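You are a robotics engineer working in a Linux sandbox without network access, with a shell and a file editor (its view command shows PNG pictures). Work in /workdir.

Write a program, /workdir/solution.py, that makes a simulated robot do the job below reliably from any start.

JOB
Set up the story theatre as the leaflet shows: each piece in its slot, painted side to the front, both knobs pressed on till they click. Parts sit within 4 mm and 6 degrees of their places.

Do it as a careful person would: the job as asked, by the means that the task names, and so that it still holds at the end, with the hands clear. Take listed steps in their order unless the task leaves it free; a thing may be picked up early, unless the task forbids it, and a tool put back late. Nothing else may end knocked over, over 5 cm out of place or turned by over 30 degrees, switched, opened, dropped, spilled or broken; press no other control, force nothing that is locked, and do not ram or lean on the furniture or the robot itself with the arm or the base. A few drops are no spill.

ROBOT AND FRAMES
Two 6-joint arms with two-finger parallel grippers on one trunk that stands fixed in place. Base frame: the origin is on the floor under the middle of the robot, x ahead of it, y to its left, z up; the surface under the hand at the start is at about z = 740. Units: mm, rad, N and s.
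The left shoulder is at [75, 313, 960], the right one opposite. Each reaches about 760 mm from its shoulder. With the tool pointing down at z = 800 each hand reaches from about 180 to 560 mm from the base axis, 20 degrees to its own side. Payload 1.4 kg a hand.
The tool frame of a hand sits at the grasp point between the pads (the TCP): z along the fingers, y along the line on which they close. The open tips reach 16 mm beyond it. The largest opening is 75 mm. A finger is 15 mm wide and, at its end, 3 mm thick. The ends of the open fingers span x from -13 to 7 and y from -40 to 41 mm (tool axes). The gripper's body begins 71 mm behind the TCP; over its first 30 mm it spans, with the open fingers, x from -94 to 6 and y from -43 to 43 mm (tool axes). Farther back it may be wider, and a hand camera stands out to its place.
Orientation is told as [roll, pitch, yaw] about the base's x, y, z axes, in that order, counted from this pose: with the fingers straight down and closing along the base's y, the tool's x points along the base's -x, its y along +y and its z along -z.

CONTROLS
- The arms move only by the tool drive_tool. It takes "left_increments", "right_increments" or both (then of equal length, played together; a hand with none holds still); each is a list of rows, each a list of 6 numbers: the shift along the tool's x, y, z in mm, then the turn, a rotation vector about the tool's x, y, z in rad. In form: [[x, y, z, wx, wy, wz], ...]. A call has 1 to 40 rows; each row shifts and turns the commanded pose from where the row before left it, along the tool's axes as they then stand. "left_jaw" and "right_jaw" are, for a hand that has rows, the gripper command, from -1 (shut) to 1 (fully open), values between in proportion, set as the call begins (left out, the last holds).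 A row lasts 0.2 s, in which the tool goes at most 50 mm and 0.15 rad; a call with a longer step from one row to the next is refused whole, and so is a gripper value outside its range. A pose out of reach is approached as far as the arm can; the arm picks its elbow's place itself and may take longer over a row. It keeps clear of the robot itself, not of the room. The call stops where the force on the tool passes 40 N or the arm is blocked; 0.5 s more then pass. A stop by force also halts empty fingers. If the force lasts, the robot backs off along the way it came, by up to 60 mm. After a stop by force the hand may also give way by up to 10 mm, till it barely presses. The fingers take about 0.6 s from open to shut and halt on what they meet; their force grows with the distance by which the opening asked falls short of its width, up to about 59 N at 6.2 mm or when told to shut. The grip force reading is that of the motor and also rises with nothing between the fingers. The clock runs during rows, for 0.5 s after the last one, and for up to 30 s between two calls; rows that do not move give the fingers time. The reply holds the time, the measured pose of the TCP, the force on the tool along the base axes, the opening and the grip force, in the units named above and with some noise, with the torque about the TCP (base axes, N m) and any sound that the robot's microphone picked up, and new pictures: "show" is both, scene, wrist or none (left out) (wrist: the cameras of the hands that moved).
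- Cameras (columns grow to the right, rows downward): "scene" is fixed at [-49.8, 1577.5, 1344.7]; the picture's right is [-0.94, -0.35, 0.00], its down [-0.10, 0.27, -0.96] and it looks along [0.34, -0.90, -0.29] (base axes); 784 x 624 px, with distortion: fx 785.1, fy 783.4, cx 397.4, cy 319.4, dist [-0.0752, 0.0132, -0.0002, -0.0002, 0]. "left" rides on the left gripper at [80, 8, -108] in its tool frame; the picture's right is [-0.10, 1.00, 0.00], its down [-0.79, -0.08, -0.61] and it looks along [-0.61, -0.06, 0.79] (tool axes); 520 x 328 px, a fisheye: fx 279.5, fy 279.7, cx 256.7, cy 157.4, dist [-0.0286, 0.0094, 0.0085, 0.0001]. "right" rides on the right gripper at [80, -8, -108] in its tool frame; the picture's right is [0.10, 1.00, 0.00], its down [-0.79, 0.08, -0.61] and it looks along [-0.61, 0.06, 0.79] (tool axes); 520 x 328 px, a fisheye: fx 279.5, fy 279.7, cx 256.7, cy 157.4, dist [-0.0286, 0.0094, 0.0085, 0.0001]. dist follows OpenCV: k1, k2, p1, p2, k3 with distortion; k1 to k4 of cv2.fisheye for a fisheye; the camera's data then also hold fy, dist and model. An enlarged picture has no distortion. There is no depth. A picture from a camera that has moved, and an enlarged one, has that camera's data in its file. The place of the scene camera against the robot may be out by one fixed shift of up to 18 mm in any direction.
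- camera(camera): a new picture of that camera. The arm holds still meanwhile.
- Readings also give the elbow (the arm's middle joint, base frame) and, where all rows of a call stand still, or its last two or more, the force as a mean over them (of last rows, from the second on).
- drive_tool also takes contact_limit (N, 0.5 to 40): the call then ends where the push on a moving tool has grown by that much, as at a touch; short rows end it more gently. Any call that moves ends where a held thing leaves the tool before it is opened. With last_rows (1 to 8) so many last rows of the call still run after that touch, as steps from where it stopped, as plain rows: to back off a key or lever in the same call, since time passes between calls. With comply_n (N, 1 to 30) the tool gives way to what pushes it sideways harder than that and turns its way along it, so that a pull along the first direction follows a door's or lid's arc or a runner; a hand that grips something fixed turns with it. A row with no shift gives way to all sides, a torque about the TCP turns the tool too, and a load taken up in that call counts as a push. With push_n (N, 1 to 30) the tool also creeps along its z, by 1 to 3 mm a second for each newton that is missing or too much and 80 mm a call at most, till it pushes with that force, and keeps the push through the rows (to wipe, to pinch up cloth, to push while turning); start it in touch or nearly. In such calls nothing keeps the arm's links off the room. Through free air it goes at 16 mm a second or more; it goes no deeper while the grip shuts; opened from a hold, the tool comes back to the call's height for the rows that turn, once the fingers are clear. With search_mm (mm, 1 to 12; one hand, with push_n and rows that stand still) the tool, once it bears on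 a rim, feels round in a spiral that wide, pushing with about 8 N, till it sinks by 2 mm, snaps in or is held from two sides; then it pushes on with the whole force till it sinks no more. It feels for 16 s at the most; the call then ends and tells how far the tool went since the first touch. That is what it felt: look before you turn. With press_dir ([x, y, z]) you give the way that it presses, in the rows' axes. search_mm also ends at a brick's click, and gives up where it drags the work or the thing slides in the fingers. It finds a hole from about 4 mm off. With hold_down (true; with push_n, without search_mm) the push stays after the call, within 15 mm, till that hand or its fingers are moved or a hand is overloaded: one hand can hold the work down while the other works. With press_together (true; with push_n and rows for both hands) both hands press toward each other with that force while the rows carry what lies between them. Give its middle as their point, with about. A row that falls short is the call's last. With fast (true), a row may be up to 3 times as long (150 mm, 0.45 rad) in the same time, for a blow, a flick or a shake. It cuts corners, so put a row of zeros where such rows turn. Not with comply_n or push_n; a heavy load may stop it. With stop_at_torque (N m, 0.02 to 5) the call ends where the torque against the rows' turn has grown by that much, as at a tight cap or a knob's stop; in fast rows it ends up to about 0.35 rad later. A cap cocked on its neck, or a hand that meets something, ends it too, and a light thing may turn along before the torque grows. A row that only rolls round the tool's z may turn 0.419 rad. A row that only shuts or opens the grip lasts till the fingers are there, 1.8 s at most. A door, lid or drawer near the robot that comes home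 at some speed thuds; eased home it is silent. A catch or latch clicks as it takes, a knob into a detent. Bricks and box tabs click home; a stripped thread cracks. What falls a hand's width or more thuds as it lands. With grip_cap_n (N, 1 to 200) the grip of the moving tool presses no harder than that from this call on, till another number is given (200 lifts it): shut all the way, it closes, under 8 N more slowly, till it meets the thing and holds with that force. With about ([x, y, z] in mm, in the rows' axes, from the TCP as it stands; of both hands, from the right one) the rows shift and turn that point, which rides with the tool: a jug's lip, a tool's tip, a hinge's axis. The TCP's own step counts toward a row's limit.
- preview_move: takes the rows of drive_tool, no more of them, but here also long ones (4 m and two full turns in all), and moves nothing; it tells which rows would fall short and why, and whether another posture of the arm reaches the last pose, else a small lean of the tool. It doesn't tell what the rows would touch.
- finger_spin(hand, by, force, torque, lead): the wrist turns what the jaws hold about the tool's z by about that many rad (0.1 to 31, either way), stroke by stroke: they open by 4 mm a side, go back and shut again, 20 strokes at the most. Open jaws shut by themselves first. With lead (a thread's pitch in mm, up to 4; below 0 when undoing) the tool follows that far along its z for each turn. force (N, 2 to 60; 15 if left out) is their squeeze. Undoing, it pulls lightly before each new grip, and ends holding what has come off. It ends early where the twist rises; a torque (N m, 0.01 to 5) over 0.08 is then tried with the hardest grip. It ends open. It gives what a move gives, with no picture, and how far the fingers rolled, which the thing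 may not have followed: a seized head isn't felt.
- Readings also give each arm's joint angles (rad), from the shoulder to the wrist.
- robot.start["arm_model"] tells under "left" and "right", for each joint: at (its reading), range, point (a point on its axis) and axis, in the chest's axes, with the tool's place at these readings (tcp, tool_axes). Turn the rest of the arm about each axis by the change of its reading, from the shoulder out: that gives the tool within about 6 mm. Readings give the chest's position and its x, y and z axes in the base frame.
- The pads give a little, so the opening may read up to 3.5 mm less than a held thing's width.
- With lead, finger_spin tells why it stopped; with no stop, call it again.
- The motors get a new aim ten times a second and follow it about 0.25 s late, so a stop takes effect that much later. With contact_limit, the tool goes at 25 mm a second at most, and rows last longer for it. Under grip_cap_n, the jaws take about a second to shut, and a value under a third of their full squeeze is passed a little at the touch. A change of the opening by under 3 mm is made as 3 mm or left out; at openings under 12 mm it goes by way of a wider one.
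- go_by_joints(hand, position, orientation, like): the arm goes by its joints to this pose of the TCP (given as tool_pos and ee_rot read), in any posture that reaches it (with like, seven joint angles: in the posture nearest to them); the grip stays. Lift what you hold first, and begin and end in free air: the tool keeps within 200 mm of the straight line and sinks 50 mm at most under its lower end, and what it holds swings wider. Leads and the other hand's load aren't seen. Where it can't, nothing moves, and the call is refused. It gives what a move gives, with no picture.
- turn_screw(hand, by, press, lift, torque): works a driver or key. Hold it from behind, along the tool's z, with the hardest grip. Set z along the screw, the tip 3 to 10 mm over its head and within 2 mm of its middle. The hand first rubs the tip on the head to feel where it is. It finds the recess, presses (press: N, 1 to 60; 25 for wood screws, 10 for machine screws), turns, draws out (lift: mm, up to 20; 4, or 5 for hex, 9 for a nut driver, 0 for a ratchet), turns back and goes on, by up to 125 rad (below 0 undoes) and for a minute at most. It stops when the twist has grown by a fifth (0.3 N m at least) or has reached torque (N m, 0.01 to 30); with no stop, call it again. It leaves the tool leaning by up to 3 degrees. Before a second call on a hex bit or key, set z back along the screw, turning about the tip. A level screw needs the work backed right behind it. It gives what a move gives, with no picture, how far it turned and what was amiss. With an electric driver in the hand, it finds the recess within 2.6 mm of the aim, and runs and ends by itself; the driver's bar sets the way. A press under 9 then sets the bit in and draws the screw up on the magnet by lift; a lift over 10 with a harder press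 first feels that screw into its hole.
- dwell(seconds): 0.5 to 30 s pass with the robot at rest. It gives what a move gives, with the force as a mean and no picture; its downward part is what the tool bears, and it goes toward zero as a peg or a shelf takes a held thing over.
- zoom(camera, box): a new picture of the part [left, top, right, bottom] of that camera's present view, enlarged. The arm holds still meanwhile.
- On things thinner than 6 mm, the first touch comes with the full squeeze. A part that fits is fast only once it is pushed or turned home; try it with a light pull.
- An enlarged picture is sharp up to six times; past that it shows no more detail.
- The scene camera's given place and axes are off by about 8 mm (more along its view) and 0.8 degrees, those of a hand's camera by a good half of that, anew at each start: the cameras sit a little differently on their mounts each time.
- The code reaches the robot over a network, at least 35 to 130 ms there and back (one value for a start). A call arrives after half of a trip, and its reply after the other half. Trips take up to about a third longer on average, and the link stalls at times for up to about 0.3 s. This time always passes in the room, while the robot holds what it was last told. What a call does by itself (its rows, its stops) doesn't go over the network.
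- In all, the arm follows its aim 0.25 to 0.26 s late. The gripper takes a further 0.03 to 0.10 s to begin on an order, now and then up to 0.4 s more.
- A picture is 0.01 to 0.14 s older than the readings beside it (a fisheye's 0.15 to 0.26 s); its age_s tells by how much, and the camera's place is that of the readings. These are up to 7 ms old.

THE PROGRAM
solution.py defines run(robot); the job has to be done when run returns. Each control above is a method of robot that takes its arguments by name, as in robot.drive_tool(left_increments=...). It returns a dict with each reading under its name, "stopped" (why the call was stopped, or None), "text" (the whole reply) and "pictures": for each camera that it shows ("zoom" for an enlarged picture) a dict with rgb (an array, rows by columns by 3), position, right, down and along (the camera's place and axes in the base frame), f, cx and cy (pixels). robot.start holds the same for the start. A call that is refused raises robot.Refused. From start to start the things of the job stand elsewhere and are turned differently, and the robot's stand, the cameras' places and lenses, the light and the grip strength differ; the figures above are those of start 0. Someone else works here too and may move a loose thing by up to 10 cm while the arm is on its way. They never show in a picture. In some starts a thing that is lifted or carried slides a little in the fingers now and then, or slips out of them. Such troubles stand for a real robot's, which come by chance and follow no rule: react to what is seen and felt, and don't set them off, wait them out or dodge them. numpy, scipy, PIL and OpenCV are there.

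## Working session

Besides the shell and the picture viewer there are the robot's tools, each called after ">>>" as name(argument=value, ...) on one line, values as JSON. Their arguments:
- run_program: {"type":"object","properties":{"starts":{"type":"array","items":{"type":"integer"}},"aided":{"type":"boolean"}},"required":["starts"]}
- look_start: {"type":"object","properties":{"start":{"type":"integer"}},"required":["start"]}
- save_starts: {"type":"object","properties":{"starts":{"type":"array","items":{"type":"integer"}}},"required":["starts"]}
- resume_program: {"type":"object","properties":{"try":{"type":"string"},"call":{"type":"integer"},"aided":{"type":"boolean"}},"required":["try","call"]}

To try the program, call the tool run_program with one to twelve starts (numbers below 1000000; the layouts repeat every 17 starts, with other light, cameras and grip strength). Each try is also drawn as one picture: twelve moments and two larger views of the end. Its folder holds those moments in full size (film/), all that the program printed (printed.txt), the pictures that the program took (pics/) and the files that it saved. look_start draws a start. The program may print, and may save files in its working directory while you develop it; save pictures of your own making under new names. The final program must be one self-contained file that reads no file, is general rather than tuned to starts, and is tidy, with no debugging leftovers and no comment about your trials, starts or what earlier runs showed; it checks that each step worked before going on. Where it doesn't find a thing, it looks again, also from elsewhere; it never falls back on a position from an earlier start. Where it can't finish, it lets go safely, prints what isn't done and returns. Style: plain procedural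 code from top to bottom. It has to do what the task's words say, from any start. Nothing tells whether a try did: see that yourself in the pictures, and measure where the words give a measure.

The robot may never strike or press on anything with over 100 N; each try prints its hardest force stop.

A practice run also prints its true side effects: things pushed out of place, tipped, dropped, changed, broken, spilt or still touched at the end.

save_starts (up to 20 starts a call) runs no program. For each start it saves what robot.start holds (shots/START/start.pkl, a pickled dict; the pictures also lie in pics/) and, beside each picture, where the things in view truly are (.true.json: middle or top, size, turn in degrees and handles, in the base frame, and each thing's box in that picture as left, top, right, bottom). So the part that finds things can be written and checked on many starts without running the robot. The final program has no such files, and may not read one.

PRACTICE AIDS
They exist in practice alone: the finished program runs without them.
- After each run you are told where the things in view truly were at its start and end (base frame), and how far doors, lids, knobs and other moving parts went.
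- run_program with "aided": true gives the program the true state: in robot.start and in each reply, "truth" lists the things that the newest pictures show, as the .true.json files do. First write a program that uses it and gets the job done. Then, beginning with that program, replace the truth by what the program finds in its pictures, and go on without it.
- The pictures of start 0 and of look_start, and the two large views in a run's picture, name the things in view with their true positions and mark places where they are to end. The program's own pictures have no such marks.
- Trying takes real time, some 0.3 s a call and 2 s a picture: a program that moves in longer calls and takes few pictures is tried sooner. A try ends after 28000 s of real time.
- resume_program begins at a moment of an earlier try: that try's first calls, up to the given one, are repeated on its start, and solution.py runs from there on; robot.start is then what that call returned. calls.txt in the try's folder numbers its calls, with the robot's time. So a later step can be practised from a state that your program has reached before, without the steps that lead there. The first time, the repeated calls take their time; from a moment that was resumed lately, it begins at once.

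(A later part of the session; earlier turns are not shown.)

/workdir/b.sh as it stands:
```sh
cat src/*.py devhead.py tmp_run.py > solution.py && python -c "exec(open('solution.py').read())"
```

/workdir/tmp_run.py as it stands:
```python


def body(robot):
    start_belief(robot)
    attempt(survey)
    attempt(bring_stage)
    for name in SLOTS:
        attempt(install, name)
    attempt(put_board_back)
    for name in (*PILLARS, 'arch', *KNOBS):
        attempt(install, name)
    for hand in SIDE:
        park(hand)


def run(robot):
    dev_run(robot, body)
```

```bash
cd /workdir && cat src/h_job.py
```

```text
# ---------------------------------------------------------------- taking and letting go

# where the pads go (x, z), the thickness there, and in how many turns about z the part looks the same
GRIPS = {'hare': (2, 16, 8, 1), 'duck': (0, 15, 8, 1), 'sheep': (1, 19, 8, 1), 'barn': (0, 30, 8, 1),
         'gate': (0, 22, 8, 1), 'tree': (0, 56, 8, 1), 'backdrop': (0, 75, 8, 1),
         'left curtain': (2, 70, 8, 1), 'right curtain': (-2, 70, 8, 1), 'arch': (0, 30, 12, 2),
         **dict.fromkeys(PILLARS, (0, 90, 22, 4)), **dict.fromkeys(KNOBS, (0, 11, 21, 12))}
TABS = {**{name: (slot[2], 8) for name, slot in SLOTS.items()}, **dict.fromkeys(PILLARS, (14, 14))}
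DEPTHS = {**dict.fromkeys(TABS, TAB), 'arch': PEG_TOP - SHOULDER, **dict.fromkeys(KNOBS, PEG_TOP - SHOULDER - 16)}
PADS = pose(2, 0, -10)  # the tool, seen from the middle of its pads
SPARE = 16  # how much wider than a part the fingers open


def seat_of(name):
    """Where a part belongs, in the stage's frame."""
    if name in SLOTS:
        return pose(*SLOTS[name][:2])
    x = {'left': -122, 'right': 122, 'arch': 0}[name.split()[0]]
    return pose(x, -56, 0 if name in PILLARS else SHOULDER + 16 * (name in KNOBS))


def goal_of(name):
    """Where a part belongs; of its look-alike turns, the one that is nearest to how it is now."""
    goal, step = where('stage') @ seat_of(name), 2 * np.pi / GRIPS[name][3]
    if name == 'arch':
        left, right = (apply(where(pillar), (0, 0, PEG_TOP - 3))[:2] for pillar in PILLARS)
        goal = pose(*(left + right) / 2, goal[2, 3], rz=math.atan2(*(right - left)[::-1]))
    return goal @ pose(rz=step * round(yaw_of(inv(goal) @ where(name)) / step))


def misfit(name):
    return untwist(inv(goal_of(name)) @ where(name))


def backed_off(name, G):
    """The tool pose, in the part's frame, where the fingers are just clear of the part."""
    points = apply(inv(G), MODELS[name]['points'])
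    between = points[(points[:, 0] < 20) & (points[:, 0] > points[:, 2] - 45)]
    return G @ pose(z=between[:, 2].min() - 26)


def pose_worth(hand, name, T, G, boxes):
    """How well the hand reaches the part at T with grasp G; below 0 if it doesn't."""
    poses = [T @ G, shifted(T @ G, (0, 0, 35)), T @ backed_off(name, G)]
    q, margin = posture(hand, poses[0])
    margin = min([margin] + [posture(hand, P)[1] + 0.03 for P in poses[1:] if margin > 0.06])
    if margin < 0.06:
        return -1
    closing = points_of([part for spare in (0, SPARE / 2) for part in finger_parts(poses[0], GRIPS[name][2] + spare)])
    room = clearance(np.r_[arm_points(hand, q, GRIPS[name][2] + SPARE), closing], boxes)
    return min(margin, 0.35) + min(room, 8) / 80 if room > 2.5 else -1


def seating_worth(hand, name, T, G, boxes):
    """As pose_worth, but the part must also have room to be tilted into its slot."""
    worth = pose_worth(hand, name, T, G, boxes)
    return min(worth, max(corners_to_lead(hand, name, T, G), default=[-1])[0]) if worth > 0 and name in TABS else worth


def choose_grasp(hand, name, goal, seating=False):
    """The best grasp for carrying a part to a goal; its worth is 0 if there is none."""
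    x, z, _, turns = GRIPS[name]
    boxes, own = boxes_of(things([name]) + [(ROOM, np.eye(4))]), boxes_of(group(name))
    angles, options = np.arange(max(turns, 2)) * 2 * np.pi / max(turns, 2), []
    ups, random = (0, 12, 24) if z > 50 else (0, 3), np.random.default_rng(STATE['troubles'])
    for tilt, up, aside in itertools.product(range(-48, 25, 6), ups,
                                             (0, -30, -55, -80, 30, 55, 80) if name == 'backdrop' else (0,)):
        grasps = [pose(x + aside, 0, z + up, ry=tilt * DEG, rz=angle) @ DOWN @ PADS for angle in angles]
        fits = [clearance(points_of([(PALM, G), (CAMERA, G)]), own) > 8 for G in grasps]
        first, last = ([rate(hand, name, T, G, boxes) if good else -1 for G, good in zip(grasps, fits)]
                       for T, rate in ((where(name), pose_worth), (goal, seating_worth if seating else pose_worth)))
        for i, j in itertools.product(range(len(angles)), repeat=2):
            if min(first[i], last[j]) > 0 and (i == j or turns > 1):
                turn = wrap(angles[j] - angles[i])
                worth = 1 + 0.5 * first[i] + last[j] - abs(tilt + 12) / 250 - 0.1 * up / ups[-1]
                worth += 0.04 * STATE['troubles'] * random.random()
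                options.append(dict(worth=worth - 0.01 * abs(turn) - abs(aside) / 500, hand=hand, G=grasps[i],
                                    goal=goal @ pose(rz=turn), first=first[i], last=last[j], tilt=tilt, up=up+aside/100))
    best = max(options, key=lambda option: option['worth'], default=dict(worth=0, first=0, last=0))
    note('grasp', hand, name, [round(best.get(k, 0), 2) for k in ('worth', 'tilt', 'up', 'first', 'last')])
    return best


def check_part(hand, name):
    """Look whether a part is still where it was; if not, find it again and give up this approach."""
    parent, view = STATE['on'][name][0], look(hand)
    if parent == 'table':
        sight_carriers(view)
    elif not sight(view, parent):
        raise Trouble(f'the {parent} is not where it had been', parent)
    before = where(name)
    if not (find_loose(view, name) if name in LOOSE else sight_thing([view], name, slack(0.5, 0.3, 0.3, 0.3, 0.3, 0.5), 0.4)):
        del STATE['on'][name]
        seek(name, before[:2, 3])
        raise Trouble(f'the {name} was not where it had been')
    step = 2 * np.pi / GRIPS[name][3]
    put(name, STATE['on'][name][0], where(name) @ pose(rz=step * round(yaw_of(inv(where(name)) @ before) / step)))
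    if gap_between(before, where(name))[0] > 7:
        raise Trouble(f'the {name} has been moved')


def take(hand, name, G):
    """Grip a part and lift it off what it stands in."""
    parent, thickness, near = STATE['on'][name][0], GRIPS[name][2], backed_off(name, G)
    make_room(hand, [where(name) @ G, where(name) @ near])
    travel(hand, where(name) @ near, 6, thickness + SPARE)
    check_part(hand, name)
    settle(hand, where(name) @ near, 3, 2)
    if slide(hand, where(name) @ G @ pose(z=-2), 8)['stopped']:
        slide(hand, where(name) @ near)
        raise Trouble(f'the fingers met something on the way to the {name}')
    check_part(hand, name)
    settle(hand, where(name) @ G, 1.6, 3)
    note('at grasp', de(where(name) @ G, where(hand)))
    set_jaw(hand, 0)
    note('shut', read_gap(hand), de(where(name) @ G, where(hand)))
    if not thickness - 4 < read_gap(hand) < thickness + 2:
        set_jaw(hand, thickness + SPARE)
        slide(hand, where(name) @ near)
        raise Trouble(f'the grip on the {name} is wrong')
    off = untwist(inv(where(name) @ G) @ where(hand))
    put(name, hand, where(hand) @ inv(G @ twist(off * (1, 0, 1, 0, 1, 0))))
    slide(hand, shifted(where(hand), (0, 0, 30)), 3)
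    note('lifted', forces(hand), read_gap(hand), STATE['reply']['stopped'])
    if parent in CARRIERS:
        disturb(parent, 1)
    check_grip(hand, name)


def check_grip(hand, name):
    if read_gap(hand) < GRIPS[name][2] - 5:
        raise Trouble(f'the {name} has slipped out')


def let_go(hand, name, parent):
    """Open the fingers and draw them back."""
    put(name, parent, where(name))
    G = inv(where(name)) @ where(hand)
    set_jaw(hand, GRIPS[name][2] + SPARE - 2)
    note('opened', de(where(name) @ G, where(hand)))
    settle(hand, where(name) @ G, 3, 1)
    slide(hand, where(name) @ backed_off(name, G), 6)
    if parent in CARRIERS:
        disturb(parent, 1)


def tool_for(name, T):
    """The tool pose that brings the held part to T."""
    return T @ inv(STATE['on'][name][1])


def set_down(hand, name, T):
    """Stand the held part on the table or on a carrier."""
    parent = support_at(T[:2, 3])[0]
    make_room(hand, [tool_for(name, T)])
    travel(hand, tool_for(name, shifted(T, (0, 0, 30))), 5)
    check_grip(hand, name)
    sight_carriers(look(hand))
    slide(hand, tool_for(name, shifted(T, (0, 0, 4))), 5)
    press(hand, 2, rest=10)
    let_go(hand, name, parent)
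    put(name, parent, pose(*where(name)[:2, 3], T[2, 3], rz=yaw_of(where(name))))


def free_spots(name):
    """Poses in which a part can stand on the tray, the board or the table, the roomiest and nearest first."""
    points, spots = MODELS[name]['points'], []
    supports = {'table': [], **{other: [(dict(solids=MODELS[other]['solids'][:-1]), where(other))] for other in ('tray',)}}
    for parent, fittings in supports.items():
        boxes = boxes_of(things([name, parent]) + fittings)
        for x, y, yaw in itertools.product(range(200, 601, 20), range(-560, 561, 20), np.arange(6) * np.pi / 6):
            under, height = support_at((x, y))
            if under == parent:
                T = pose(x, y, height - points[:, 2].min(), rz=yaw + yaw_of(where(parent)))
                if inside_table(apply(T, points)).min() > 15:
                    room = clearance(apply(T, points), boxes)
                    spots += [(min(room, 30) + 30 * (parent == 'tray') - gap_between(T, where(name))[0] / 50, T)] * int(room > 8)
    return [T for _, T in sorted(spots, key=lambda spot: -spot[0])]


# ---------------------------------------------------------------- fitting a part into its place

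def watch(hand, name, poses):
    """Bring the other hand's camera to where it sees the held part's place, clear of the arm at these part poses."""
    marks = [(x, -4, z) for x in np.array([-0.9, 0.9]) * MODELS[name]['low'][0] for z in (1, 8, 14, 20, 28)]
    arms = [part for T in poses for part in arm_parts(hand, posture(hand, tool_for(name, T))[0], read_gap(hand))]
    toward = where('stage')[:3, :3] @ (0.5 * SIDE[hand], -1, 0.7)
    for seed in range(3):
        T = viewpoint(OTHER[hand], np.r_[apply(poses[0], marks), apply(poses[1], marks)], 240 + 60 * seed, toward, arms, seed)
        if route(OTHER[hand], posture(OTHER[hand], T)[0]):
            return travel(OTHER[hand], T, 30)


def surroundings(name):
    """Points round a part and its place, for an enlarged picture."""
    corners = np.array(list(itertools.product(*zip(MODELS[name]['low'] - 25, MODELS[name]['high'] + 25))))
    return np.r_[apply(where(name), corners), apply(goal_of(name), corners * (1, 1, 0) - (0, 0, 40 * (name not in TABS)))]


def measure(hand, name):
    """See the held part and what it goes onto from both hands. A knob goes by the arch, which may sway."""
    check_grip(hand, name)
    views = [look(hand), look(OTHER[hand], surroundings(name))]
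    views = [view for view in views if sight(view, 'stage', above=SHOULDER - 15 if name in KNOBS else -100)]
    if not views:
        raise Trouble('the stage is not where it had been', 'stage')
    for pillar in PILLARS if name == 'arch' else ():
        sight_thing(views, pillar, slack(0.15, 0.15, 0.1, 0.7, 0.7, 1))
    about_pads = adjoint(inv(STATE['on'][name][1]) @ inv(PADS))
    turns, least = (0.1, 0.45) if name in KNOBS else (1, 0.6)
    if not any(sight_thing(views, name, about_pads @ slack(size, 0.4, size, 0.8 * turns, 1.5 * size * turns, 0.8 * turns) @
                           about_pads.T, least) for size in (2, 6)):
        raise Trouble(f'the {name} is not seen in the fingers')
    note('measured', name, dg(misfit(name)))


def leaning(name, goal, corner, lean, dip, inset_x, inset_y, height=0.0):
    """The part's pose with one corner of its tab lowest, at this height over a point within the slot's corner."""
    half = np.array(TABS[name]) / 2
    tip = np.r_[half * corner, -TAB]
    return goal @ pose(*(half - (inset_x, inset_y)) * corner, height, -corner[1] * lean, corner[0] * dip) @ pose(*-tip)


def corners_to_lead(hand, name, goal, G):
    """Ways to tilt a part over its slot that have room and are in reach: worth, corner, lean and dip."""
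    boxes, options = boxes_of(things([name, 'stage']) + [(ROOM, np.eye(4))]), []
    homeward = np.clip((STATE['stage place'][:2] - where('stage')[:2, 3]) @ goal[:2, :2], -10, 10)
    for corner, size in itertools.product(itertools.product((1, -1), repeat=2), (1, 0.7)):
        dip, lean = size * np.arctan(np.array([2.6 if name in PILLARS else 7 if name == 'backdrop' else 3.2, 2.6]) / TABS[name])
        q, margin = posture(hand, leaning(name, goal, corner, lean, dip, -8, -8) @ G)
        if margin > 0.05:
            room = clearance(arm_points(hand, q, GRIPS[name][2], [(MODELS[name], inv(G))]), boxes)
            worth = size * (min(margin, 0.35) + min(room, 25) / 250 + homeward @ corner / 1000)
            options += [(worth, corner, lean, dip)] * int(room > 6)
    return sorted(options, reverse=True)


def insert_tab(hand, name, attempt):
    """Set a corner of the tab into the slot, slide it against the slot's end and then its side, and stand it up."""
    options = corners_to_lead(hand, name, goal_of(name), inv(STATE['on'][name][1]))
    if not options:
        raise Trouble(f'no room to tilt the {name}')
    _, corner, lean, dip = options[attempt // 2 % len(options)]
    aim, tip = np.array([lean, dip, 3.5, 2.8]), np.r_[np.array(TABS[name]) / 2 * corner, -TAB]

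    def tool(*key):
        return tool_for(name, leaning(name, goal_of(name), corner, *key))

    def tip_at():
        """How far the leading corner is within the slot's end and its side, and above the stage."""
        return (apply(inv(goal_of(name)) @ where(name), tip) - tip * (1, 1, 0)) * (-corner[0], -corner[1], 1)

    def shift_aim(by, rows=5):
        moves = [inv(tool(*aim)) @ tool(*(aim + np.array(by) * i / rows)) for i in range(1, rows + 1)]
        aim[:] += by
        reply = press(hand, 1.5, moves, 2)
        note(' key', aim[2:], tip_at(), dg(misfit(name))[3:], forces(hand), reply['stopped'])

    def push_to_wall(axis):
        for _ in range(4):
            left = tip_at()[axis] + 1
            if left < 0.3 or aim[2 + axis] < -30:
                break
            shift_aim(-np.eye(4)[2 + axis] * min(3 + 1.5 * left, 10))

    make_room(hand, [tool(lean, dip, -8, -8), tool(lean, 0, -8, -8)], 12)
    slide(hand, tool(*aim, 9), 8)
    sight(look(hand), 'stage')
    slide(hand, tool(*aim, 1.5), 3)
    settle(hand, tool(*aim, 1), 1.2, 3)
    note('corner', corner, lean / DEG, tip_at())
    for _ in range(4):
        height = tip_at()[2]
        shift_aim((0, 0, 0, 0))
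        if height - 0.5 < tip_at()[2] < -0.3:
            break
    push_to_wall(0)
    shift_aim((0, -dip, 0, 0), 8)
    push_to_wall(1)
    disturb('stage', 2)
    measure(hand, name)
    note('  true', tip_at())
    if tip_at()[:2].min() < -1.5:
        return
    for axis in np.flatnonzero(tip_at()[:2] > 1.5):
        push_to_wall(axis)
    shift_aim((-lean / 2, 0, -aim[2] / 2, 0), 6)
    shift_aim((-lean / 2, 0, -aim[2] / 2, -aim[3] / 3), 6)
    shift_aim((0, 0, -aim[2], -aim[3]))
    disturb('stage', 2)


def catch_pegs(hand, name):
    """Bring the part's holes just over the pegs, by sight, and lower it lightly."""
    def over(height):
        return tool_for(name, shifted(goal_of(name), (0, 0, DEPTHS[name] + height)))

    slide(hand, over(5), 4)
    measure(hand, name)
    slide(hand, over(2), 2)
    settle(hand, over(1.5), 0.7, 5)
    note('over', dg(misfit(name)))
    for _ in range(3):
        height = misfit(name)[2]
        reply = press(hand, 1.5, rest=8)
        note(' peck', dg(misfit(name)), forces(hand), reply['stopped'])
        if height - 0.5 < misfit(name)[2] < DEPTHS[name] + 0.5:
            break
    disturb('stage', 1)


def press_home(hand, name, force):
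    """Push a part down in its place, upright and rocking a little."""
    now, upright = where(hand), shifted(goal_of(name), (0, 0, misfit(name)[2]))
    moves = [inv(now) @ blend(now, tool_for(name, upright), i / 3) for i in (1, 2, 3)]
    moves += [inv(now) @ tool_for(name, upright @ pose(3 * math.sin(t), 3 * math.sin(2 * t)))
              for t in np.linspace(0, 2 * np.pi, 13)[1:]]
    reply = press(hand, force, moves, 3)
    note('pressed', dg(misfit(name)), forces(hand), reply['stopped'])
    disturb('stage', 1.5)


def clicked():
    return 'snap' in STATE['heard'] or 'click' in STATE['heard']


def press_till_click(hand, name):
    """Push a knob down its peg, harder and harder, keeping it upright over its place."""
    for force in (6, 10, 14, 18, 22, 26, 29):
        if clicked() or norm(misfit(name)[:2]) > 5:
            break
        now, upright = where(hand), tool_for(name, shifted(goal_of(name), (0, 0, misfit(name)[2])))
        reply = press(hand, force, [inv(now) @ blend(now, upright, i / 3) for i in (1, 2, 3)], 7)
        note('knob', force, dg(misfit(name)), forces(hand), reply['stopped'])


def fit_part(hand, name):
    STATE['heard'] = ''
    for attempt in range(8):
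        off = misfit(name)
        if off[2] > DEPTHS[name] - 3 or norm(off[:2]) > 3:
            if off[2] < DEPTHS[name] + 4:
                slide(hand, shifted(where(hand), (0, 0, DEPTHS[name] + 8 - off[2])), 4)
            if name in TABS:
                insert_tab(hand, name, attempt)
            else:
                catch_pegs(hand, name)
        if misfit(name)[2] < DEPTHS[name] - 3:
            if name in KNOBS:
                press_till_click(hand, name)
            else:
                press_home(hand, name, 6 + 2 * attempt)
        if name in KNOBS and clicked():
            return
        measure(hand, name)
        if name not in KNOBS and norm(misfit(name)[:3]) < 2:
            return
    raise Trouble(f'the {name} does not go into its place')
```

```bash
cd /workdir && cat src/i_drag.py src/j_steps.py
```

```text
# ---------------------------------------------------------------- sliding the stage and the board

# wood that can be pinched between a slot and another slot or the rim: x, y of its middle, its width, the slot's length
HANDLES = {'stage': [(x, 41, 29.6, 30) for x in (-68, -2, 66)] + [(x, 52.1, 51.8, 30) for x in (-68, -2, 66)] +
                    [(x, 71.1, 13.8, 50) for x in (-55, 0, 55)] + [(x, -49.1, 57.8, 20) for x in (-47, 0, 47)] +
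                    [(x, -69.1, 17.8, 18) for x in (-96, 96)],
           'board': [(x, -134.6, 30.8, 20) for x in (-75, 0, 75)] + [(0, -80, 61.6, 20)]}
SWEEP = np.array([1, 1, 160])  # mm for x, y and yaw


def flat_pose(name, point):
    return pose(point[0], point[1], CARRIERS[name], rz=point[2])


def pinches(name):
    """Ways to pinch a carrier or a piece in it: worth, the tool in its frame, width, opening, the fingers' depth."""
    outline = np.concatenate([np.linspace(a, b, 50) for a, b in (
        ((7, 0, -4), (7, 0, 16)), ((7, 0, 16), (-7, 0, 16)), ((-7, 0, 16), (-25, 0, -4)))])
    for tilt, turn in itertools.product(range(-42, 13, 9), (0, np.pi)):
        R, worth = pose(ry=tilt * DEG, rz=turn) @ DOWN, -abs(tilt + 15) / 60
        along, _, height = apply(R, outline).T
        for x, y, width, length in HANDLES[name]:
            depths = [d for d in np.arange(4, 10) if np.ptp(along[height < height.min() + d]) < length - 3.5]
            if depths:
                sunk = along[height < height.min() + depths[-1]]
                G = shifted(R, (x - (sunk.min() + sunk.max()) / 2, y, -height.min() - depths[-1]))
                yield worth + depths[-1] / 9 - math.hypot(x, y) / 200, G, width, width + 4.5, depths[-1]
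        for piece in set(riders(name)) & {'hare', 'duck', 'gate'}:
            local = STATE['on'][piece][1]
            G = shifted(local @ R, (0, 0, 8 - height.min()))
            yield worth + 1 - norm(local[:2, 3]) / 200, G, 8, 8 + SPARE, MODELS[piece]['high'][2] - 8


def room_for(name, without=()):
    """A function that tells, for rows of (x, y, yaw), the carrier's room toward each neighbour and each limit."""
    half = MODELS[name]['high'][:2]
    others = [(apply(where(other), (MODELS[other]['high'] + MODELS[other]['low']) / 2)[:2], where(other)[:2, :2].T,
               (MODELS[other]['high'] - MODELS[other]['low'])[:2] / 2)
              for other in sorted(STATE['found']) + riders('table') if other != name and other not in without]
    farthest = max(where(name)[0, 3] + np.abs(where(name)[0, :2]) @ half + 25, 660)

    def room(points):
        c, s = np.cos(points[:, 2]), np.sin(points[:, 2])
        axes = np.array([[c, s], [-s, c]]).transpose(2, 0, 1)
        reach = np.abs(axes[:, :, 0]) @ half
        gaps = [inside_table(points) - 40, farthest - points[:, 0] - reach, points[:, 0] - reach - 140]
        for middle, its_axes, its_half in others:
            way, shares = points[:, :2] - middle, np.abs(axes @ its_axes.T)
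            gaps.append(np.c_[np.abs((axes @ way[:, :, None])[..., 0]) - half - shares @ its_half,
                              np.abs(way @ its_axes.T) - its_half - half @ shares].max(1))
        return np.array(gaps)
    return room


def slide_way(name, goal, without=()):
    """Close-set points (x, y, yaw) along which the carrier can slide to the goal, and the least room on the way."""
    start, room, options = STATE['x'][AT[name]] * SWEEP, room_for(name, without), []
    turn = wrap(goal[2] - start[2] / SWEEP[2])

    def strain(inner, end):
        way = np.r_[[start], inner.reshape(-1, 3), [end]]
        cramped = np.maximum(25 - room(np.r_[way, (way[1:] + way[:-1]) / 2] / SWEEP), 0)
        return np.r_[np.diff(way, axis=0).ravel(), cramped.ravel() ** 2 / 8]

    for by, ahead in itertools.product((turn, turn - 2 * np.pi * np.sign(turn))[:1 + (abs(turn) > 2)], (0, 120)):
        end, shares = np.r_[goal[:2], start[2] + by * SWEEP[2]], np.linspace(0, 1, 16)[1:-1, None]
        guess = start + (end - start) * shares - np.sin(np.pi * shares) * (ahead, 0, 0)
        found = least_squares(strain, guess.ravel(), args=(end,), max_nfev=60)
        options.append((found.cost, np.r_[[start], found.x.reshape(-1, 3), [end]]))
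    way = min(options, key=lambda option: option[0])[1]
    along = np.r_[0, np.cumsum(norm(np.diff(way, axis=0)))]
    way = np.array([np.interp(np.linspace(0, along[-1], int(along[-1] / 10) + 2), along, w) for w in way.T]).T / SWEEP
    return way, room(way).min()


def choose_pinch(name, way):
    """The hand and pinch that take the carrier farthest along the way, and how many of its points that is."""
    boxes, options = boxes_of(things([name]) + [(ROOM, np.eye(4))]), []
    around = boxes_of(things([name, *riders(name)]) + [(ROOM, np.eye(4))])
    for (worth, G, width, opening, depth), hand in itertools.product(pinches(name), [h for h in SIDE if not riders(h)]):
        margin = posture(hand, shifted(where(name) @ G, (0, 0, depth + 18)))[1]
        if margin > 0.06:
            margins = itertools.takewhile(lambda m: m > 0.08, (posture(hand, flat_pose(name, p) @ G)[1] for p in way))
            count = len(list(margins))
            options.append((count + 3 * worth + 4 * min(margin, 0.3), count, hand, G, width, opening, depth))
    for _, count, hand, G, width, opening, depth in sorted(options, key=lambda option: -option[0]):
        points = [arm_points(hand, posture(hand, flat_pose(name, p) @ G)[0], opening) for p in way[:count:2]]
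        if count > 1 and clearance(points[0], boxes) > 3 and min(clearance(p, around) for p in points) > 3:
            return hand, G, width, opening, depth, count
    raise Trouble(f'no hand can pinch the {name}')


def pinch_and_slide(name, way):
    hand, G, width, opening, depth, count = choose_pinch(name, way)
    note('pinch', hand, dg(untwist(G @ DOWN)), width, depth, count, len(way))

    def above(height):
        return shifted(where(name) @ G, (0, 0, depth + height))

    make_room(hand, [flat_pose(name, point) @ G for point in way[:count]] + [above(20)])
    travel(hand, above(18), 6, opening)
    for height in (5, 2.5):
        if not sight(look(hand), name):
            raise Trouble(f'the {name} is not where it had been', name)
        slide(hand, above(height), 5)
    settle(hand, above(2.5), 1.2, 3)
    note('over', de(above(2.5), where(hand)))
    slide(hand, above(-depth), 3, contact_limit=8)
    disturb(name, 1)
    sight(look(hand), name)
    off = where(hand)[2, 3] - above(-depth)[2, 3]
    note('in', de(above(-depth), where(hand)), STATE['reply']['stopped'])
    if depth - off > 2.5:
        set_jaw(hand, 0)
        note('pinched', read_gap(hand))
        if abs(read_gap(hand) - width + 1) < 3:
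            G = inv(where(name)) @ where(hand)
            reply = drive(hand, [to_read(hand, shifted(flat_pose(name, p) @ G, (0, 0, 1))) for p in way[1:count]])
            T = where(hand) @ inv(G)
            note('slid', de(flat_pose(name, way[count - 1]), T), forces(hand), reply['stopped'])
            STATE['x'][AT[name]] = *T[:2, 3], yaw_of(T)
            disturb(name, 4)
        set_jaw(hand, opening)
    slide(hand, shifted(where(hand), (0, 0, depth + 20)), 4)
    view = look(hand)
    if not sight(view, name):
        seek(name)
    for other in sorted(STATE['found'] - {name}):
        disturb(other, 2)
        sight(view, other)
    note('now', STATE['x'][AT[name]] * (1, 1, 57.3), way[-1] * (1, 1, 57.3))


def distance_from(name, goal):
    away = STATE['x'][AT[name]] - goal
    return norm(np.r_[away[:2], wrap(away[2])] * SWEEP)


def slide_carrier(name, goal, within=14):
    for _ in range(8):
        if distance_from(name, goal) < within:
            return
        way, room = slide_way(name, goal)
        note('way', name, len(way), room)
        if room < -15:
            raise Trouble(f'the {name} has no room to slide')
        pinch_and_slide(name, way)
    raise Trouble(f'the {name} does not slide to its place')


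def free_place(name, wish, give, spare, without=()):
    """The place (x, y, yaw) with room round it that is nearest to the wish; give tells how little each number matters."""
    room = room_for(name, without)

    def strain(point):
        return np.r_[(point - wish) / give, np.maximum(spare - room(point[None])[:, 0], 0) / 8]

    return least_squares(strain, np.array(wish, float), x_scale=give).x


def working_place(name):
    """Where the stage or the board is handiest: facing the robot, near the table's edge."""
    y, behind, nearest, yaw = {'stage': (0, 88, 330, -90), 'board': (310, 62, 372, -85)}[name]
    wish = max(STATE['edge'][0] + STATE['edge'][1] * y + behind, nearest), y, yaw * DEG
    return free_place(name, wish, (8, 120, 4 * DEG), 22, ['arch'])


def set_arch_aside():
    """Lay the arch in the tray."""
    boxes, options = boxes_of(things(['arch', 'tray']) + [(dict(solids=MODELS['tray']['solids'][:-1]), where('tray'))]), []
    for x, y, yaw in itertools.product(range(-110, 111, 10), range(-120, 121, 10), range(0, 180, 15)):
        T = where('tray') @ pose(x, y, 0, rz=yaw * DEG)
        if abs(x) + 135 * abs(math.cos(yaw * DEG)) < 125 and abs(y) + 135 * abs(math.sin(yaw * DEG)) < 145:
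            options.append((min(clearance(apply(T, MODELS['arch']['points']), boxes), 30), T))
    for _, T in sorted(options, key=lambda option: -option[0])[:5]:
        for hand in ('right', 'left'):
            grasp = choose_grasp(hand, 'arch', T)
            if grasp['worth']:
                take(hand, 'arch', grasp['G'])
                set_down(hand, 'arch', grasp['goal'])
                return check_part(hand, 'arch')
    raise Trouble('the arch cannot be laid aside')


def bring_stage():
    """Turn the stage to face the robot and draw it near; the board and the arch give way if they must."""
    STATE.setdefault('board was', STATE['x'][AT['board']].copy())
    for _ in range(2):
        if slide_way('stage', working_place('stage'), ['arch'])[1] < 12:
            slide_carrier('board', STATE['x'][AT['board']] + (0, 40, 0), 20)
    goal = STATE['stage place'] = working_place('stage')
    note('working place', goal * (1, 1, 57.3))
    if slide_way('stage', goal)[1] < min(slide_way('stage', goal, ['arch'])[1], 15) - 3:
        set_arch_aside()
    slide_carrier('stage', goal)


def keep_stage_in_place():
    """Slide the stage back if it has crept far, or so near the table's edge that a push on a pillar would tip it."""
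    sockets = np.array([(where('stage') @ seat_of(pillar))[:2, 3] for pillar in PILLARS])
    if inside_table(sockets).min() < 12 or distance_from('stage', STATE['stage place']) > 35:
        slide_carrier('stage', STATE['stage place'])


def put_board_back():
    slide_carrier('board', free_place('board', STATE['board was'], (10, 10, 8 * DEG), 12), 20)


# ---------------------------------------------------------------- the steps

def best_grasp(name):
    goal = where('stage') @ seat_of(name)
    return max((choose_grasp(hand, name, goal, True) for hand in SIDE if not riders(hand)), key=lambda grasp: grasp['worth'])


def fetch(name):
    """Take a part with a hand that can also seat it."""
    grasp = best_grasp(name)
    if grasp['first'] < 0.22 and STATE['on'][name][0] == 'board' and name in SLOTS:
        slide_carrier('board', working_place('board'))
        grasp = best_grasp(name)
    if not grasp['worth']:
        raise Trouble(f'the {name} is out of reach')
    take(grasp['hand'], name, grasp['G'])


def handiest_goal(hand, name):
    """Of the held part's look-alike turns in its place, the one that the hand reaches best."""
    G, turns, boxes = inv(STATE['on'][name][1]), GRIPS[name][3], boxes_of(things([name]) + [(ROOM, np.eye(4))])
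    goals = [where('stage') @ seat_of(name) @ pose(rz=2 * np.pi * i / turns) for i in range(turns)]
    return max(goals, key=lambda T: (seating_worth(hand, name, T, G, boxes) - 0.01 * gap_between(T, where(name))[1] +
                                     0.1 * posture(hand, T @ G)[1]))


def install(name):
    """Carry a part to the stage, fit it, let go, and see that it sits in its place."""
    if STATE['on'][name][0] not in SIDE:
        if name not in LOOSE and name != PILLARS[1] and not STATE['troubles']:
            keep_stage_in_place()
        fetch(name)
    hand = STATE['on'][name][0]
    goal = handiest_goal(hand, name)
    above = shifted(goal, (0, 0, DEPTHS[name] + 18))
    make_room(hand, [tool_for(name, goal), tool_for(name, above)])
    travel(hand, tool_for(name, above), 6)
    tilts = corners_to_lead(hand, name, goal, inv(STATE['on'][name][1]))[:2] if name in TABS else []
    watch(hand, name, [goal, above] + [leaning(name, goal, corner, lean, dip * share, -8, -8)
                                       for _, corner, lean, dip in tilts for share in (0, 1)])
    measure(hand, name)
    checkpoint('above ' + name)
    fit_part(hand, name)
    let_go(hand, name, 'stage')
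    views = [look(hand), look(OTHER[hand], surroundings(name))]
    views = [view for view in views if sight(view, 'stage', [name], SHOULDER - 15 if name in KNOBS else -100)]
    seen = sight_thing(views, name, slack(1.5, 1.5, 2, 1, 1, 1), 0.45)
    note('placed', name, dg(misfit(name)))
    if not seen or norm(misfit(name)[:3]) > 3:
        raise Trouble(f'the {name} does not sit in its place')
    put(name, 'stage', goal_of(name))
    checkpoint('done ' + name)


def recover(lost):
    """After trouble: lift what a hand holds clear of its place, and seek the carriers that were lost from sight."""
    for hand in SIDE:
        for name in riders(hand):
            check_grip(hand, name)
            if norm(misfit(name)[:2]) < 30 and misfit(name)[2] < DEPTHS[name] + 12:
                slide(hand, shifted(where(hand), (0, 0, DEPTHS[name] + 18 - misfit(name)[2])), 4)
    for name in lost:
        disturb(name, 5)
        seek(name)


def attempt(step, *arguments):
    """Do a step, and try it again after trouble."""
    lost = ()
    for STATE['troubles'] in range(6):
        try:
            recover(lost)
            return step(*arguments)
        except Trouble as trouble:
            note('TROUBLE', trouble)
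            problem, *lost = trouble.args
            if 'slipped' in problem:
                break
    raise Trouble(problem)
```

```bash
cd /workdir && sh b.sh && python -c "import ast;ast.parse(open('solution.py').read())" && cat lg.sh && nproc && ls runs | tail -5
```

```text
# usage: sh lg.sh run-dir [pattern]
grep -v "sight\|thing\|loose\|find\|fingers\|checkpoint\|at grasp\|lifted\| key\|opened\|grasp .*\[0, 0" runs/$1/log.txt | cut -c1-${2:-150}
2
018_start8
019_start1
019_start12
019_start20
019_start8
```

>>> run_program(starts=[34,36,38,39,40,43])

```text
start 34: the program ran to its end; ended at 1835 s after 1032 calls; force stops 0; side effects: none; picture: runs/020_start34/film.png
truly, at the start (base frame, mm): theatre stage middle [587.0, 11.0, 751.0], turned -81.0 degrees; toy sheep middle [372.0, 432.0, 767.0], turned -98.0 degrees; toy duck middle [361.0, 355.0, 766.0], turned -98.0 degrees; toy hare middle [351.0, 281.0, 773.0], turned -98.0 degrees; apple tree middle [442.0, 431.0, 797.0], turned -98.0 degrees; meadow gate middle [431.0, 347.0, 774.0], turned -98.0 degrees; toy barn middle [420.0, 263.0, 788.0], turned -98.0 degrees; meadow backdrop middle [589.0, 326.0, 812.0], turned -98.0 degrees; left stage curtain middle [517.0, 386.0, 810.0], turned -98.0 degrees; right stage curtain middle [503.0, 287.0, 810.0], turned -98.0 degrees; stage arch middle [389.0, -20.0, 760.0], turned -118.0 degrees; stage pillar middle [594.0, -327.0, 829.0], turned -93.0 degrees; stage pillar middle [590.0, -407.0, 829.0], turned -93.0 degrees; round knob middle [467.0, -246.0, 757.0], turned 58.0 degrees; round knob middle [450.0, -399.0, 757.0], turned -93.0 degrees; scenery board middle [475.0, 341.0, 748.0], turned -98.0 degrees
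truly, at the end (base frame, mm): theatre stage middle [349.0, 2.0, 751.0], turned -99.0 degrees; toy duck middle [333.0, 3.0, 772.0], turned -99.0 degrees; toy hare middle [325.0, -43.0, 779.0], turned -99.0 degrees; apple tree middle [382.0, 65.0, 803.0], turned -99.0 degrees; meadow gate middle [371.0, 1.0, 780.0], turned -99.0 degrees; toy barn middle [360.0, -66.0, 794.0], turned -100.0 degrees; meadow backdrop middle [408.0, -8.0, 818.0], turned -99.0 degrees; left stage curtain middle [308.0, 99.0, 816.0], turned -100.0 degrees; right stage curtain middle [279.0, -76.0, 816.0], turned -100.0 degrees; stage arch middle [294.0, 11.0, 907.0], turned -99.0 degrees; stage pillar middle [314.0, 131.0, 831.0], turned -9.0 degrees; stage pillar middle [274.0, -109.0, 831.0], turned -9.0 degrees; round knob middle [274.0, -109.0, 914.0], turned 41.0 degrees; round knob middle [314.0, 131.0, 914.0], turned 15.0 degrees; scenery board middle [468.0, 340.0, 748.0], turned -96.0 degrees; theatre tray middle [524.0, -329.0, 750.0], turned -93.0 degrees
calls 1032 sim 1834.7 real 2472 cpu 73

start 36: the program ran to its end; ended at 1751 s after 981 calls; force stops 0; side effects: none; picture: runs/020_start36/film.png
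truly, at the start (base frame, mm): theatre stage middle [533.0, 52.0, 751.0], turned -84.0 degrees; toy sheep middle [337.0, 441.0, 767.0], turned -73.0 degrees; toy duck middle [360.0, 366.0, 766.0], turned -73.0 degrees; toy hare middle [382.0, 294.0, 773.0], turned -73.0 degrees; apple tree middle [402.0, 469.0, 797.0], turned -73.0 degrees; meadow gate middle [427.0, 387.0, 774.0], turned -73.0 degrees; toy barn middle [452.0, 306.0, 788.0], turned -73.0 degrees; meadow backdrop middle [580.0, 434.0, 812.0], turned -73.0 degrees; left stage curtain middle [489.0, 459.0, 810.0], turned -73.0 degrees; right stage curtain middle [518.0, 363.0, 810.0], turned -73.0 degrees; stage arch middle [284.0, -197.0, 760.0], turned 88.0 degrees; stage pillar middle [563.0, -261.0, 829.0], turned -91.0 degrees; stage pillar middle [562.0, -341.0, 829.0], turned -91.0 degrees; round knob middle [423.0, -260.0, 757.0], turned -91.0 degrees; round knob middle [416.0, -317.0, 757.0], turned 25.0 degrees; scenery board middle [470.0, 401.0, 748.0], turned -73.0 degrees
truly, at the end (base frame, mm): theatre stage middle [341.0, 54.0, 751.0], turned -87.0 degrees; toy sheep middle [323.0, 101.0, 773.0], turned -87.0 degrees; toy duck middle [325.0, 51.0, 772.0], turned -87.0 degrees; toy hare middle [327.0, 5.0, 779.0], turned -87.0 degrees; apple tree middle [360.0, 122.0, 803.0], turned -87.0 degrees; meadow gate middle [363.0, 56.0, 780.0], turned -87.0 degrees; toy barn middle [366.0, -12.0, 794.0], turned -87.0 degrees; meadow backdrop middle [401.0, 56.0, 818.0], turned -87.0 degrees; left stage curtain middle [281.0, 140.0, 816.0], turned -87.0 degrees; right stage curtain middle [289.0, -38.0, 816.0], turned -87.0 degrees; stage arch middle [286.0, 51.0, 907.0], turned 93.0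 degrees; stage pillar middle [279.0, 173.0, 831.0], turned 3.0 degrees; stage pillar middle [291.0, -71.0, 831.0], turned 3.0 degrees; round knob middle [423.0, -260.0, 757.0], turned -91.0 degrees; round knob middle [279.0, 173.0, 914.0], turned 99.0 degrees; theatre tray middle [493.0, -265.0, 750.0], turned -91.0 degrees
843, in dev_run
    try: body(Recorder(robot))
         ~~~~^^^^^^^^^^^^^^^^^
  File "solution.py", line 1867, in body
    attempt(install, name)
    ~~~~~~~^^^^^^^^^^^^^^^
  File "solution.py", line 1815, in attempt
    raise Trouble(problem)
<run_path>.Trouble: the left knob is nowhere to be seen

calls 981 sim 1750.3 real 2453 cpu 77

start 38: the program ran to its end; ended at 1251 s after 660 calls; force stops 0; side effects: none; picture: runs/020_start38/film.png
truly, at the start (base frame, mm): theatre stage middle [466.0, -43.0, 751.0], turned -161.0 degrees; toy sheep middle [389.0, 309.0, 767.0], turned -74.0 degrees; toy duck middle [410.0, 233.0, 766.0], turned -74.0 degrees; toy hare middle [430.0, 162.0, 773.0], turned -74.0 degrees; apple tree middle [454.0, 335.0, 797.0], turned -74.0 degrees; meadow gate middle [477.0, 254.0, 774.0], turned -74.0 degrees; toy barn middle [499.0, 172.0, 788.0], turned -74.0 degrees; meadow backdrop middle [631.0, 296.0, 812.0], turned -74.0 degrees; left stage curtain middle [540.0, 323.0, 810.0], turned -74.0 degrees; right stage curtain middle [567.0, 227.0, 810.0], turned -74.0 degrees; stage arch middle [447.0, -199.0, 760.0], turned 180.0 degrees; stage pillar middle [577.0, -358.0, 829.0], turned -89.0 degrees; stage pillar middle [579.0, -438.0, 829.0], turned -89.0 degrees; round knob middle [438.0, -361.0, 757.0], turned -89.0 degrees; round knob middle [439.0, -441.0, 757.0], turned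 -89.0 degrees; theatre tray middle [508.0, -365.0, 750.0], turned -89.0 degrees
truly, at the end (base frame, mm): theatre stage middle [374.0, -57.0, 751.0], turned -93.0 degrees; toy sheep middle [361.0, -8.0, 773.0], turned -93.0 degrees; toy duck middle [358.0, -58.0, 772.0], turned -93.0 degrees; toy hare middle [356.0, -105.0, 779.0], turned -93.0 degrees; apple tree middle [400.0, 9.0, 803.0], turned -93.0 degrees; meadow gate middle [396.0, -57.0, 780.0], turned -93.0 degrees; toy barn middle [393.0, -124.0, 794.0], turned -93.0 degrees; meadow backdrop middle [434.0, -61.0, 818.0], turned -93.0 degrees; left stage curtain middle [322.0, 34.0, 816.0], turned -93.0 degrees; right stage curtain middle [313.0, -144.0, 816.0], turned -93.0 degrees; stage arch middle [318.0, -55.0, 907.0], turned -93.0 degrees; stage pillar middle [324.0, 67.0, 831.0], turned -4.0 degrees; stage pillar middle [312.0, -176.0, 831.0], turned -3.0 degrees; round knob middle [312.0, -176.0, 914.0], turned -2.0 degrees; round knob middle [324.0, 67.0, 914.0], turned -105.0 degrees; scenery board middle [501.0, 265.0, 748.0], turned -89.0 degrees
calls 660 sim 1250.8 real 1484 cpu 52

start 39: the program ran to its end; ended at 1161 s after 609 calls; force stops 0; side effects: none; picture: runs/020_start39/film.png
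truly, at the start (base frame, mm): theatre stage middle [466.0, 6.0, 751.0], turned 136.0 degrees; toy sheep middle [313.0, 404.0, 767.0], turned -88.0 degrees; toy duck middle [316.0, 325.0, 766.0], turned -88.0 degrees; toy hare middle [319.0, 251.0, 773.0], turned -88.0 degrees; apple tree middle [383.0, 415.0, 797.0], turned -88.0 degrees; meadow gate middle [386.0, 330.0, 774.0], turned -88.0 degrees; toy barn middle [390.0, 245.0, 788.0], turned -88.0 degrees; meadow backdrop middle [546.0, 336.0, 812.0], turned -88.0 degrees; left stage curtain middle [464.0, 383.0, 810.0], turned -88.0 degrees; right stage curtain middle [468.0, 283.0, 810.0], turned -88.0 degrees; stage arch middle [460.0, -268.0, 766.0], turned 6.0 degrees; stage pillar middle [537.0, -335.0, 829.0], turned -84.0 degrees; stage pillar middle [545.0, -415.0, 829.0], turned -84.0 degrees; round knob middle [382.0, -318.0, 757.0], turned 130.0 degrees; round knob middle [389.0, -375.0, 757.0], turned -37.0 degrees; scenery board middle [431.0, 332.0, 748.0], turned -88.0 degrees
truly, at the end (base frame, mm): theatre stage middle [329.0, 1.0, 751.0], turned -93.0 degrees; toy sheep middle [316.0, 51.0, 773.0], turned -93.0 degrees; toy duck middle [313.0, 1.0, 772.0], turned -93.0 degrees; toy hare middle [310.0, -46.0, 779.0], turned -93.0 degrees; apple tree middle [355.0, 68.0, 803.0], turned -93.0 degrees; meadow gate middle [351.0, 2.0, 780.0], turned -93.0 degrees; toy barn middle [347.0, -66.0, 794.0], turned -93.0 degrees; meadow backdrop middle [389.0, -2.0, 818.0], turned -93.0 degrees; left stage curtain middle [278.0, 94.0, 816.0], turned -93.0 degrees; right stage curtain middle [267.0, -84.0, 816.0], turned -93.0 degrees; stage arch middle [273.0, 5.0, 907.0], turned 87.0 degrees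; stage pillar middle [280.0, 127.0, 831.0], turned -3.0 degrees; stage pillar middle [266.0, -117.0, 831.0], turned -4.0 degrees; round knob middle [266.0, -117.0, 914.0], turned -129.0 degrees; round knob middle [280.0, 127.0, 914.0], turned -44.0 degrees; scenery board middle [422.0, 325.0, 748.0], turned -87.0 degrees
calls 609 sim 1161.1 real 1427 cpu 51

start 40: the program ran to its end; ended at 1323 s after 689 calls; force stops 0; side effects: none; picture: runs/020_start40/film.png
truly, at the start (base frame, mm): theatre stage middle [375.0, -52.0, 751.0], turned 32.0 degrees; toy sheep middle [351.0, 350.0, 767.0], turned -93.0 degrees; toy duck middle [347.0, 272.0, 766.0], turned -93.0 degrees; toy hare middle [343.0, 198.0, 773.0], turned -93.0 degrees; apple tree middle [421.0, 355.0, 797.0], turned -93.0 degrees; meadow gate middle [417.0, 270.0, 774.0], turned -93.0 degrees; toy barn middle [412.0, 185.0, 788.0], turned -93.0 degrees; meadow backdrop middle [577.0, 261.0, 812.0], turned -93.0 degrees; left stage curtain middle [499.0, 315.0, 810.0], turned -93.0 degrees; right stage curtain middle [494.0, 216.0, 810.0], turned -93.0 degrees; stage arch middle [376.0, -324.0, 766.0], turned 18.0 degrees; stage pillar middle [465.0, -374.0, 829.0], turned -72.0 degrees; stage pillar middle [490.0, -450.0, 829.0], turned -72.0 degrees; round knob middle [332.0, -417.0, 757.0], turned -72.0 degrees; round knob middle [357.0, -493.0, 757.0], turned -72.0 degrees; theatre tray middle [400.0, -400.0, 750.0], turned -72.0 degrees
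truly, at the end (base frame, mm): theatre stage middle [339.0, -23.0, 751.0], turned -86.0 degrees; toy sheep middle [320.0, 24.0, 773.0], turned -86.0 degrees; toy duck middle [323.0, -26.0, 772.0], turned -86.0 degrees; toy hare middle [326.0, -72.0, 779.0], turned -86.0 degrees; apple tree middle [356.0, 46.0, 803.0], turned -86.0 degrees; meadow gate middle [361.0, -20.0, 780.0], turned -86.0 degrees; toy barn middle [365.0, -88.0, 794.0], turned -86.0 degrees; meadow backdrop middle [399.0, -19.0, 818.0], turned -86.0 degrees; left stage curtain middle [277.0, 62.0, 816.0], turned -86.0 degrees; right stage curtain middle [289.0, -116.0, 816.0], turned -86.0 degrees; stage arch middle [284.0, -27.0, 907.0], turned 94.0 degrees; stage pillar middle [275.0, 95.0, 831.0], turned 4.0 degrees; stage pillar middle [291.0, -149.0, 831.0], turned 3.0 degrees; round knob middle [332.0, -417.0, 757.0], turned -72.0 degrees; round knob middle [357.0, -493.0, 757.0], turned -72.0 degrees; scenery board middle [452.0, 281.0, 748.0], turned -92.0 degrees
^^^^^
  File "solution.py", line 1867, in body
    attempt(install, name)
    ~~~~~~~^^^^^^^^^^^^^^^
  File "solution.py", line 1809, in attempt
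    return step(*arguments)
  File "solution.py", line 1765, in install
    if STATE['on'][name][0] not in SIDE:
       ~~~~~~~~~~~^^^^^^
KeyError: 'arch'

calls 689 sim 1322.6 real 1600 cpu 61

start 43: the program ran to its end; ended at 96 s after 43 calls; force stops 0; side effects: none; picture: runs/020_start43/film.png
truly, at the start (base frame, mm): theatre stage middle [531.0, 152.0, 751.0], turned 179.0 degrees; toy sheep middle [318.0, 517.0, 767.0], turned -87.0 degrees; toy duck middle [322.0, 439.0, 766.0], turned -87.0 degrees; toy hare middle [326.0, 364.0, 773.0], turned -87.0 degrees; apple tree middle [387.0, 529.0, 797.0], turned -87.0 degrees; meadow gate middle [392.0, 444.0, 774.0], turned -87.0 degrees; toy barn middle [397.0, 359.0, 788.0], turned -87.0 degrees; meadow backdrop middle [552.0, 453.0, 812.0], turned -87.0 degrees; left stage curtain middle [469.0, 498.0, 810.0], turned -87.0 degrees; right stage curtain middle [475.0, 398.0, 810.0], turned -87.0 degrees; stage arch middle [311.0, 96.0, 760.0], turned -93.0 degrees; stage pillar middle [544.0, -222.0, 829.0], turned -80.0 degrees; stage pillar middle [558.0, -301.0, 829.0], turned -80.0 degrees; round knob middle [401.0, -212.0, 757.0], turned -44.0 degrees; round knob middle [421.0, -326.0, 757.0], turned -80.0 degrees; scenery board middle [437.0, 446.0, 748.0], turned -87.0 degrees
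truly, at the end (base frame, mm): theatre stage middle [531.0, 152.0, 751.0], turned 179.0 degrees; toy sheep middle [318.0, 517.0, 767.0], turned -87.0 degrees; toy duck middle [322.0, 439.0, 766.0], turned -87.0 degrees; toy hare middle [326.0, 364.0, 773.0], turned -87.0 degrees; meadow gate middle [392.0, 444.0, 774.0], turned -87.0 degrees; toy barn middle [397.0, 359.0, 788.0], turned -87.0 degrees; meadow backdrop middle [552.0, 453.0, 812.0], turned -87.0 degrees; left stage curtain middle [469.0, 498.0, 810.0], turned -87.0 degrees; right stage curtain middle [475.0, 398.0, 810.0], turned -87.0 degrees; stage arch middle [354.0, 79.0, 760.0], turned -99.0 degrees; stage pillar middle [544.0, -222.0, 829.0], turned -80.0 degrees; stage pillar middle [558.0, -301.0, 829.0], turned -80.0 degrees; round knob middle [401.0, -212.0, 757.0], turned -44.0 degrees; round knob middle [421.0, -326.0, 757.0], turned -80.0 degrees; scenery board middle [437.0, 446.0, 748.0], turned -87.0 degrees; theatre tray middle [476.0, -240.0, 750.0], turned -80.0 degrees
ion.py", line 1843, in dev_run
    try: body(Recorder(robot))
         ~~~~^^^^^^^^^^^^^^^^^
  File "solution.py", line 1862, in body
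    attempt(bring_stage)
    ~~~~~~~^^^^^^^^^^^^^
  File "solution.py", line 1815, in attempt
    raise Trouble(problem)
<run_path>.Trouble: the arch has slipped out

calls 43 sim 96.1 real 76 cpu 9
```

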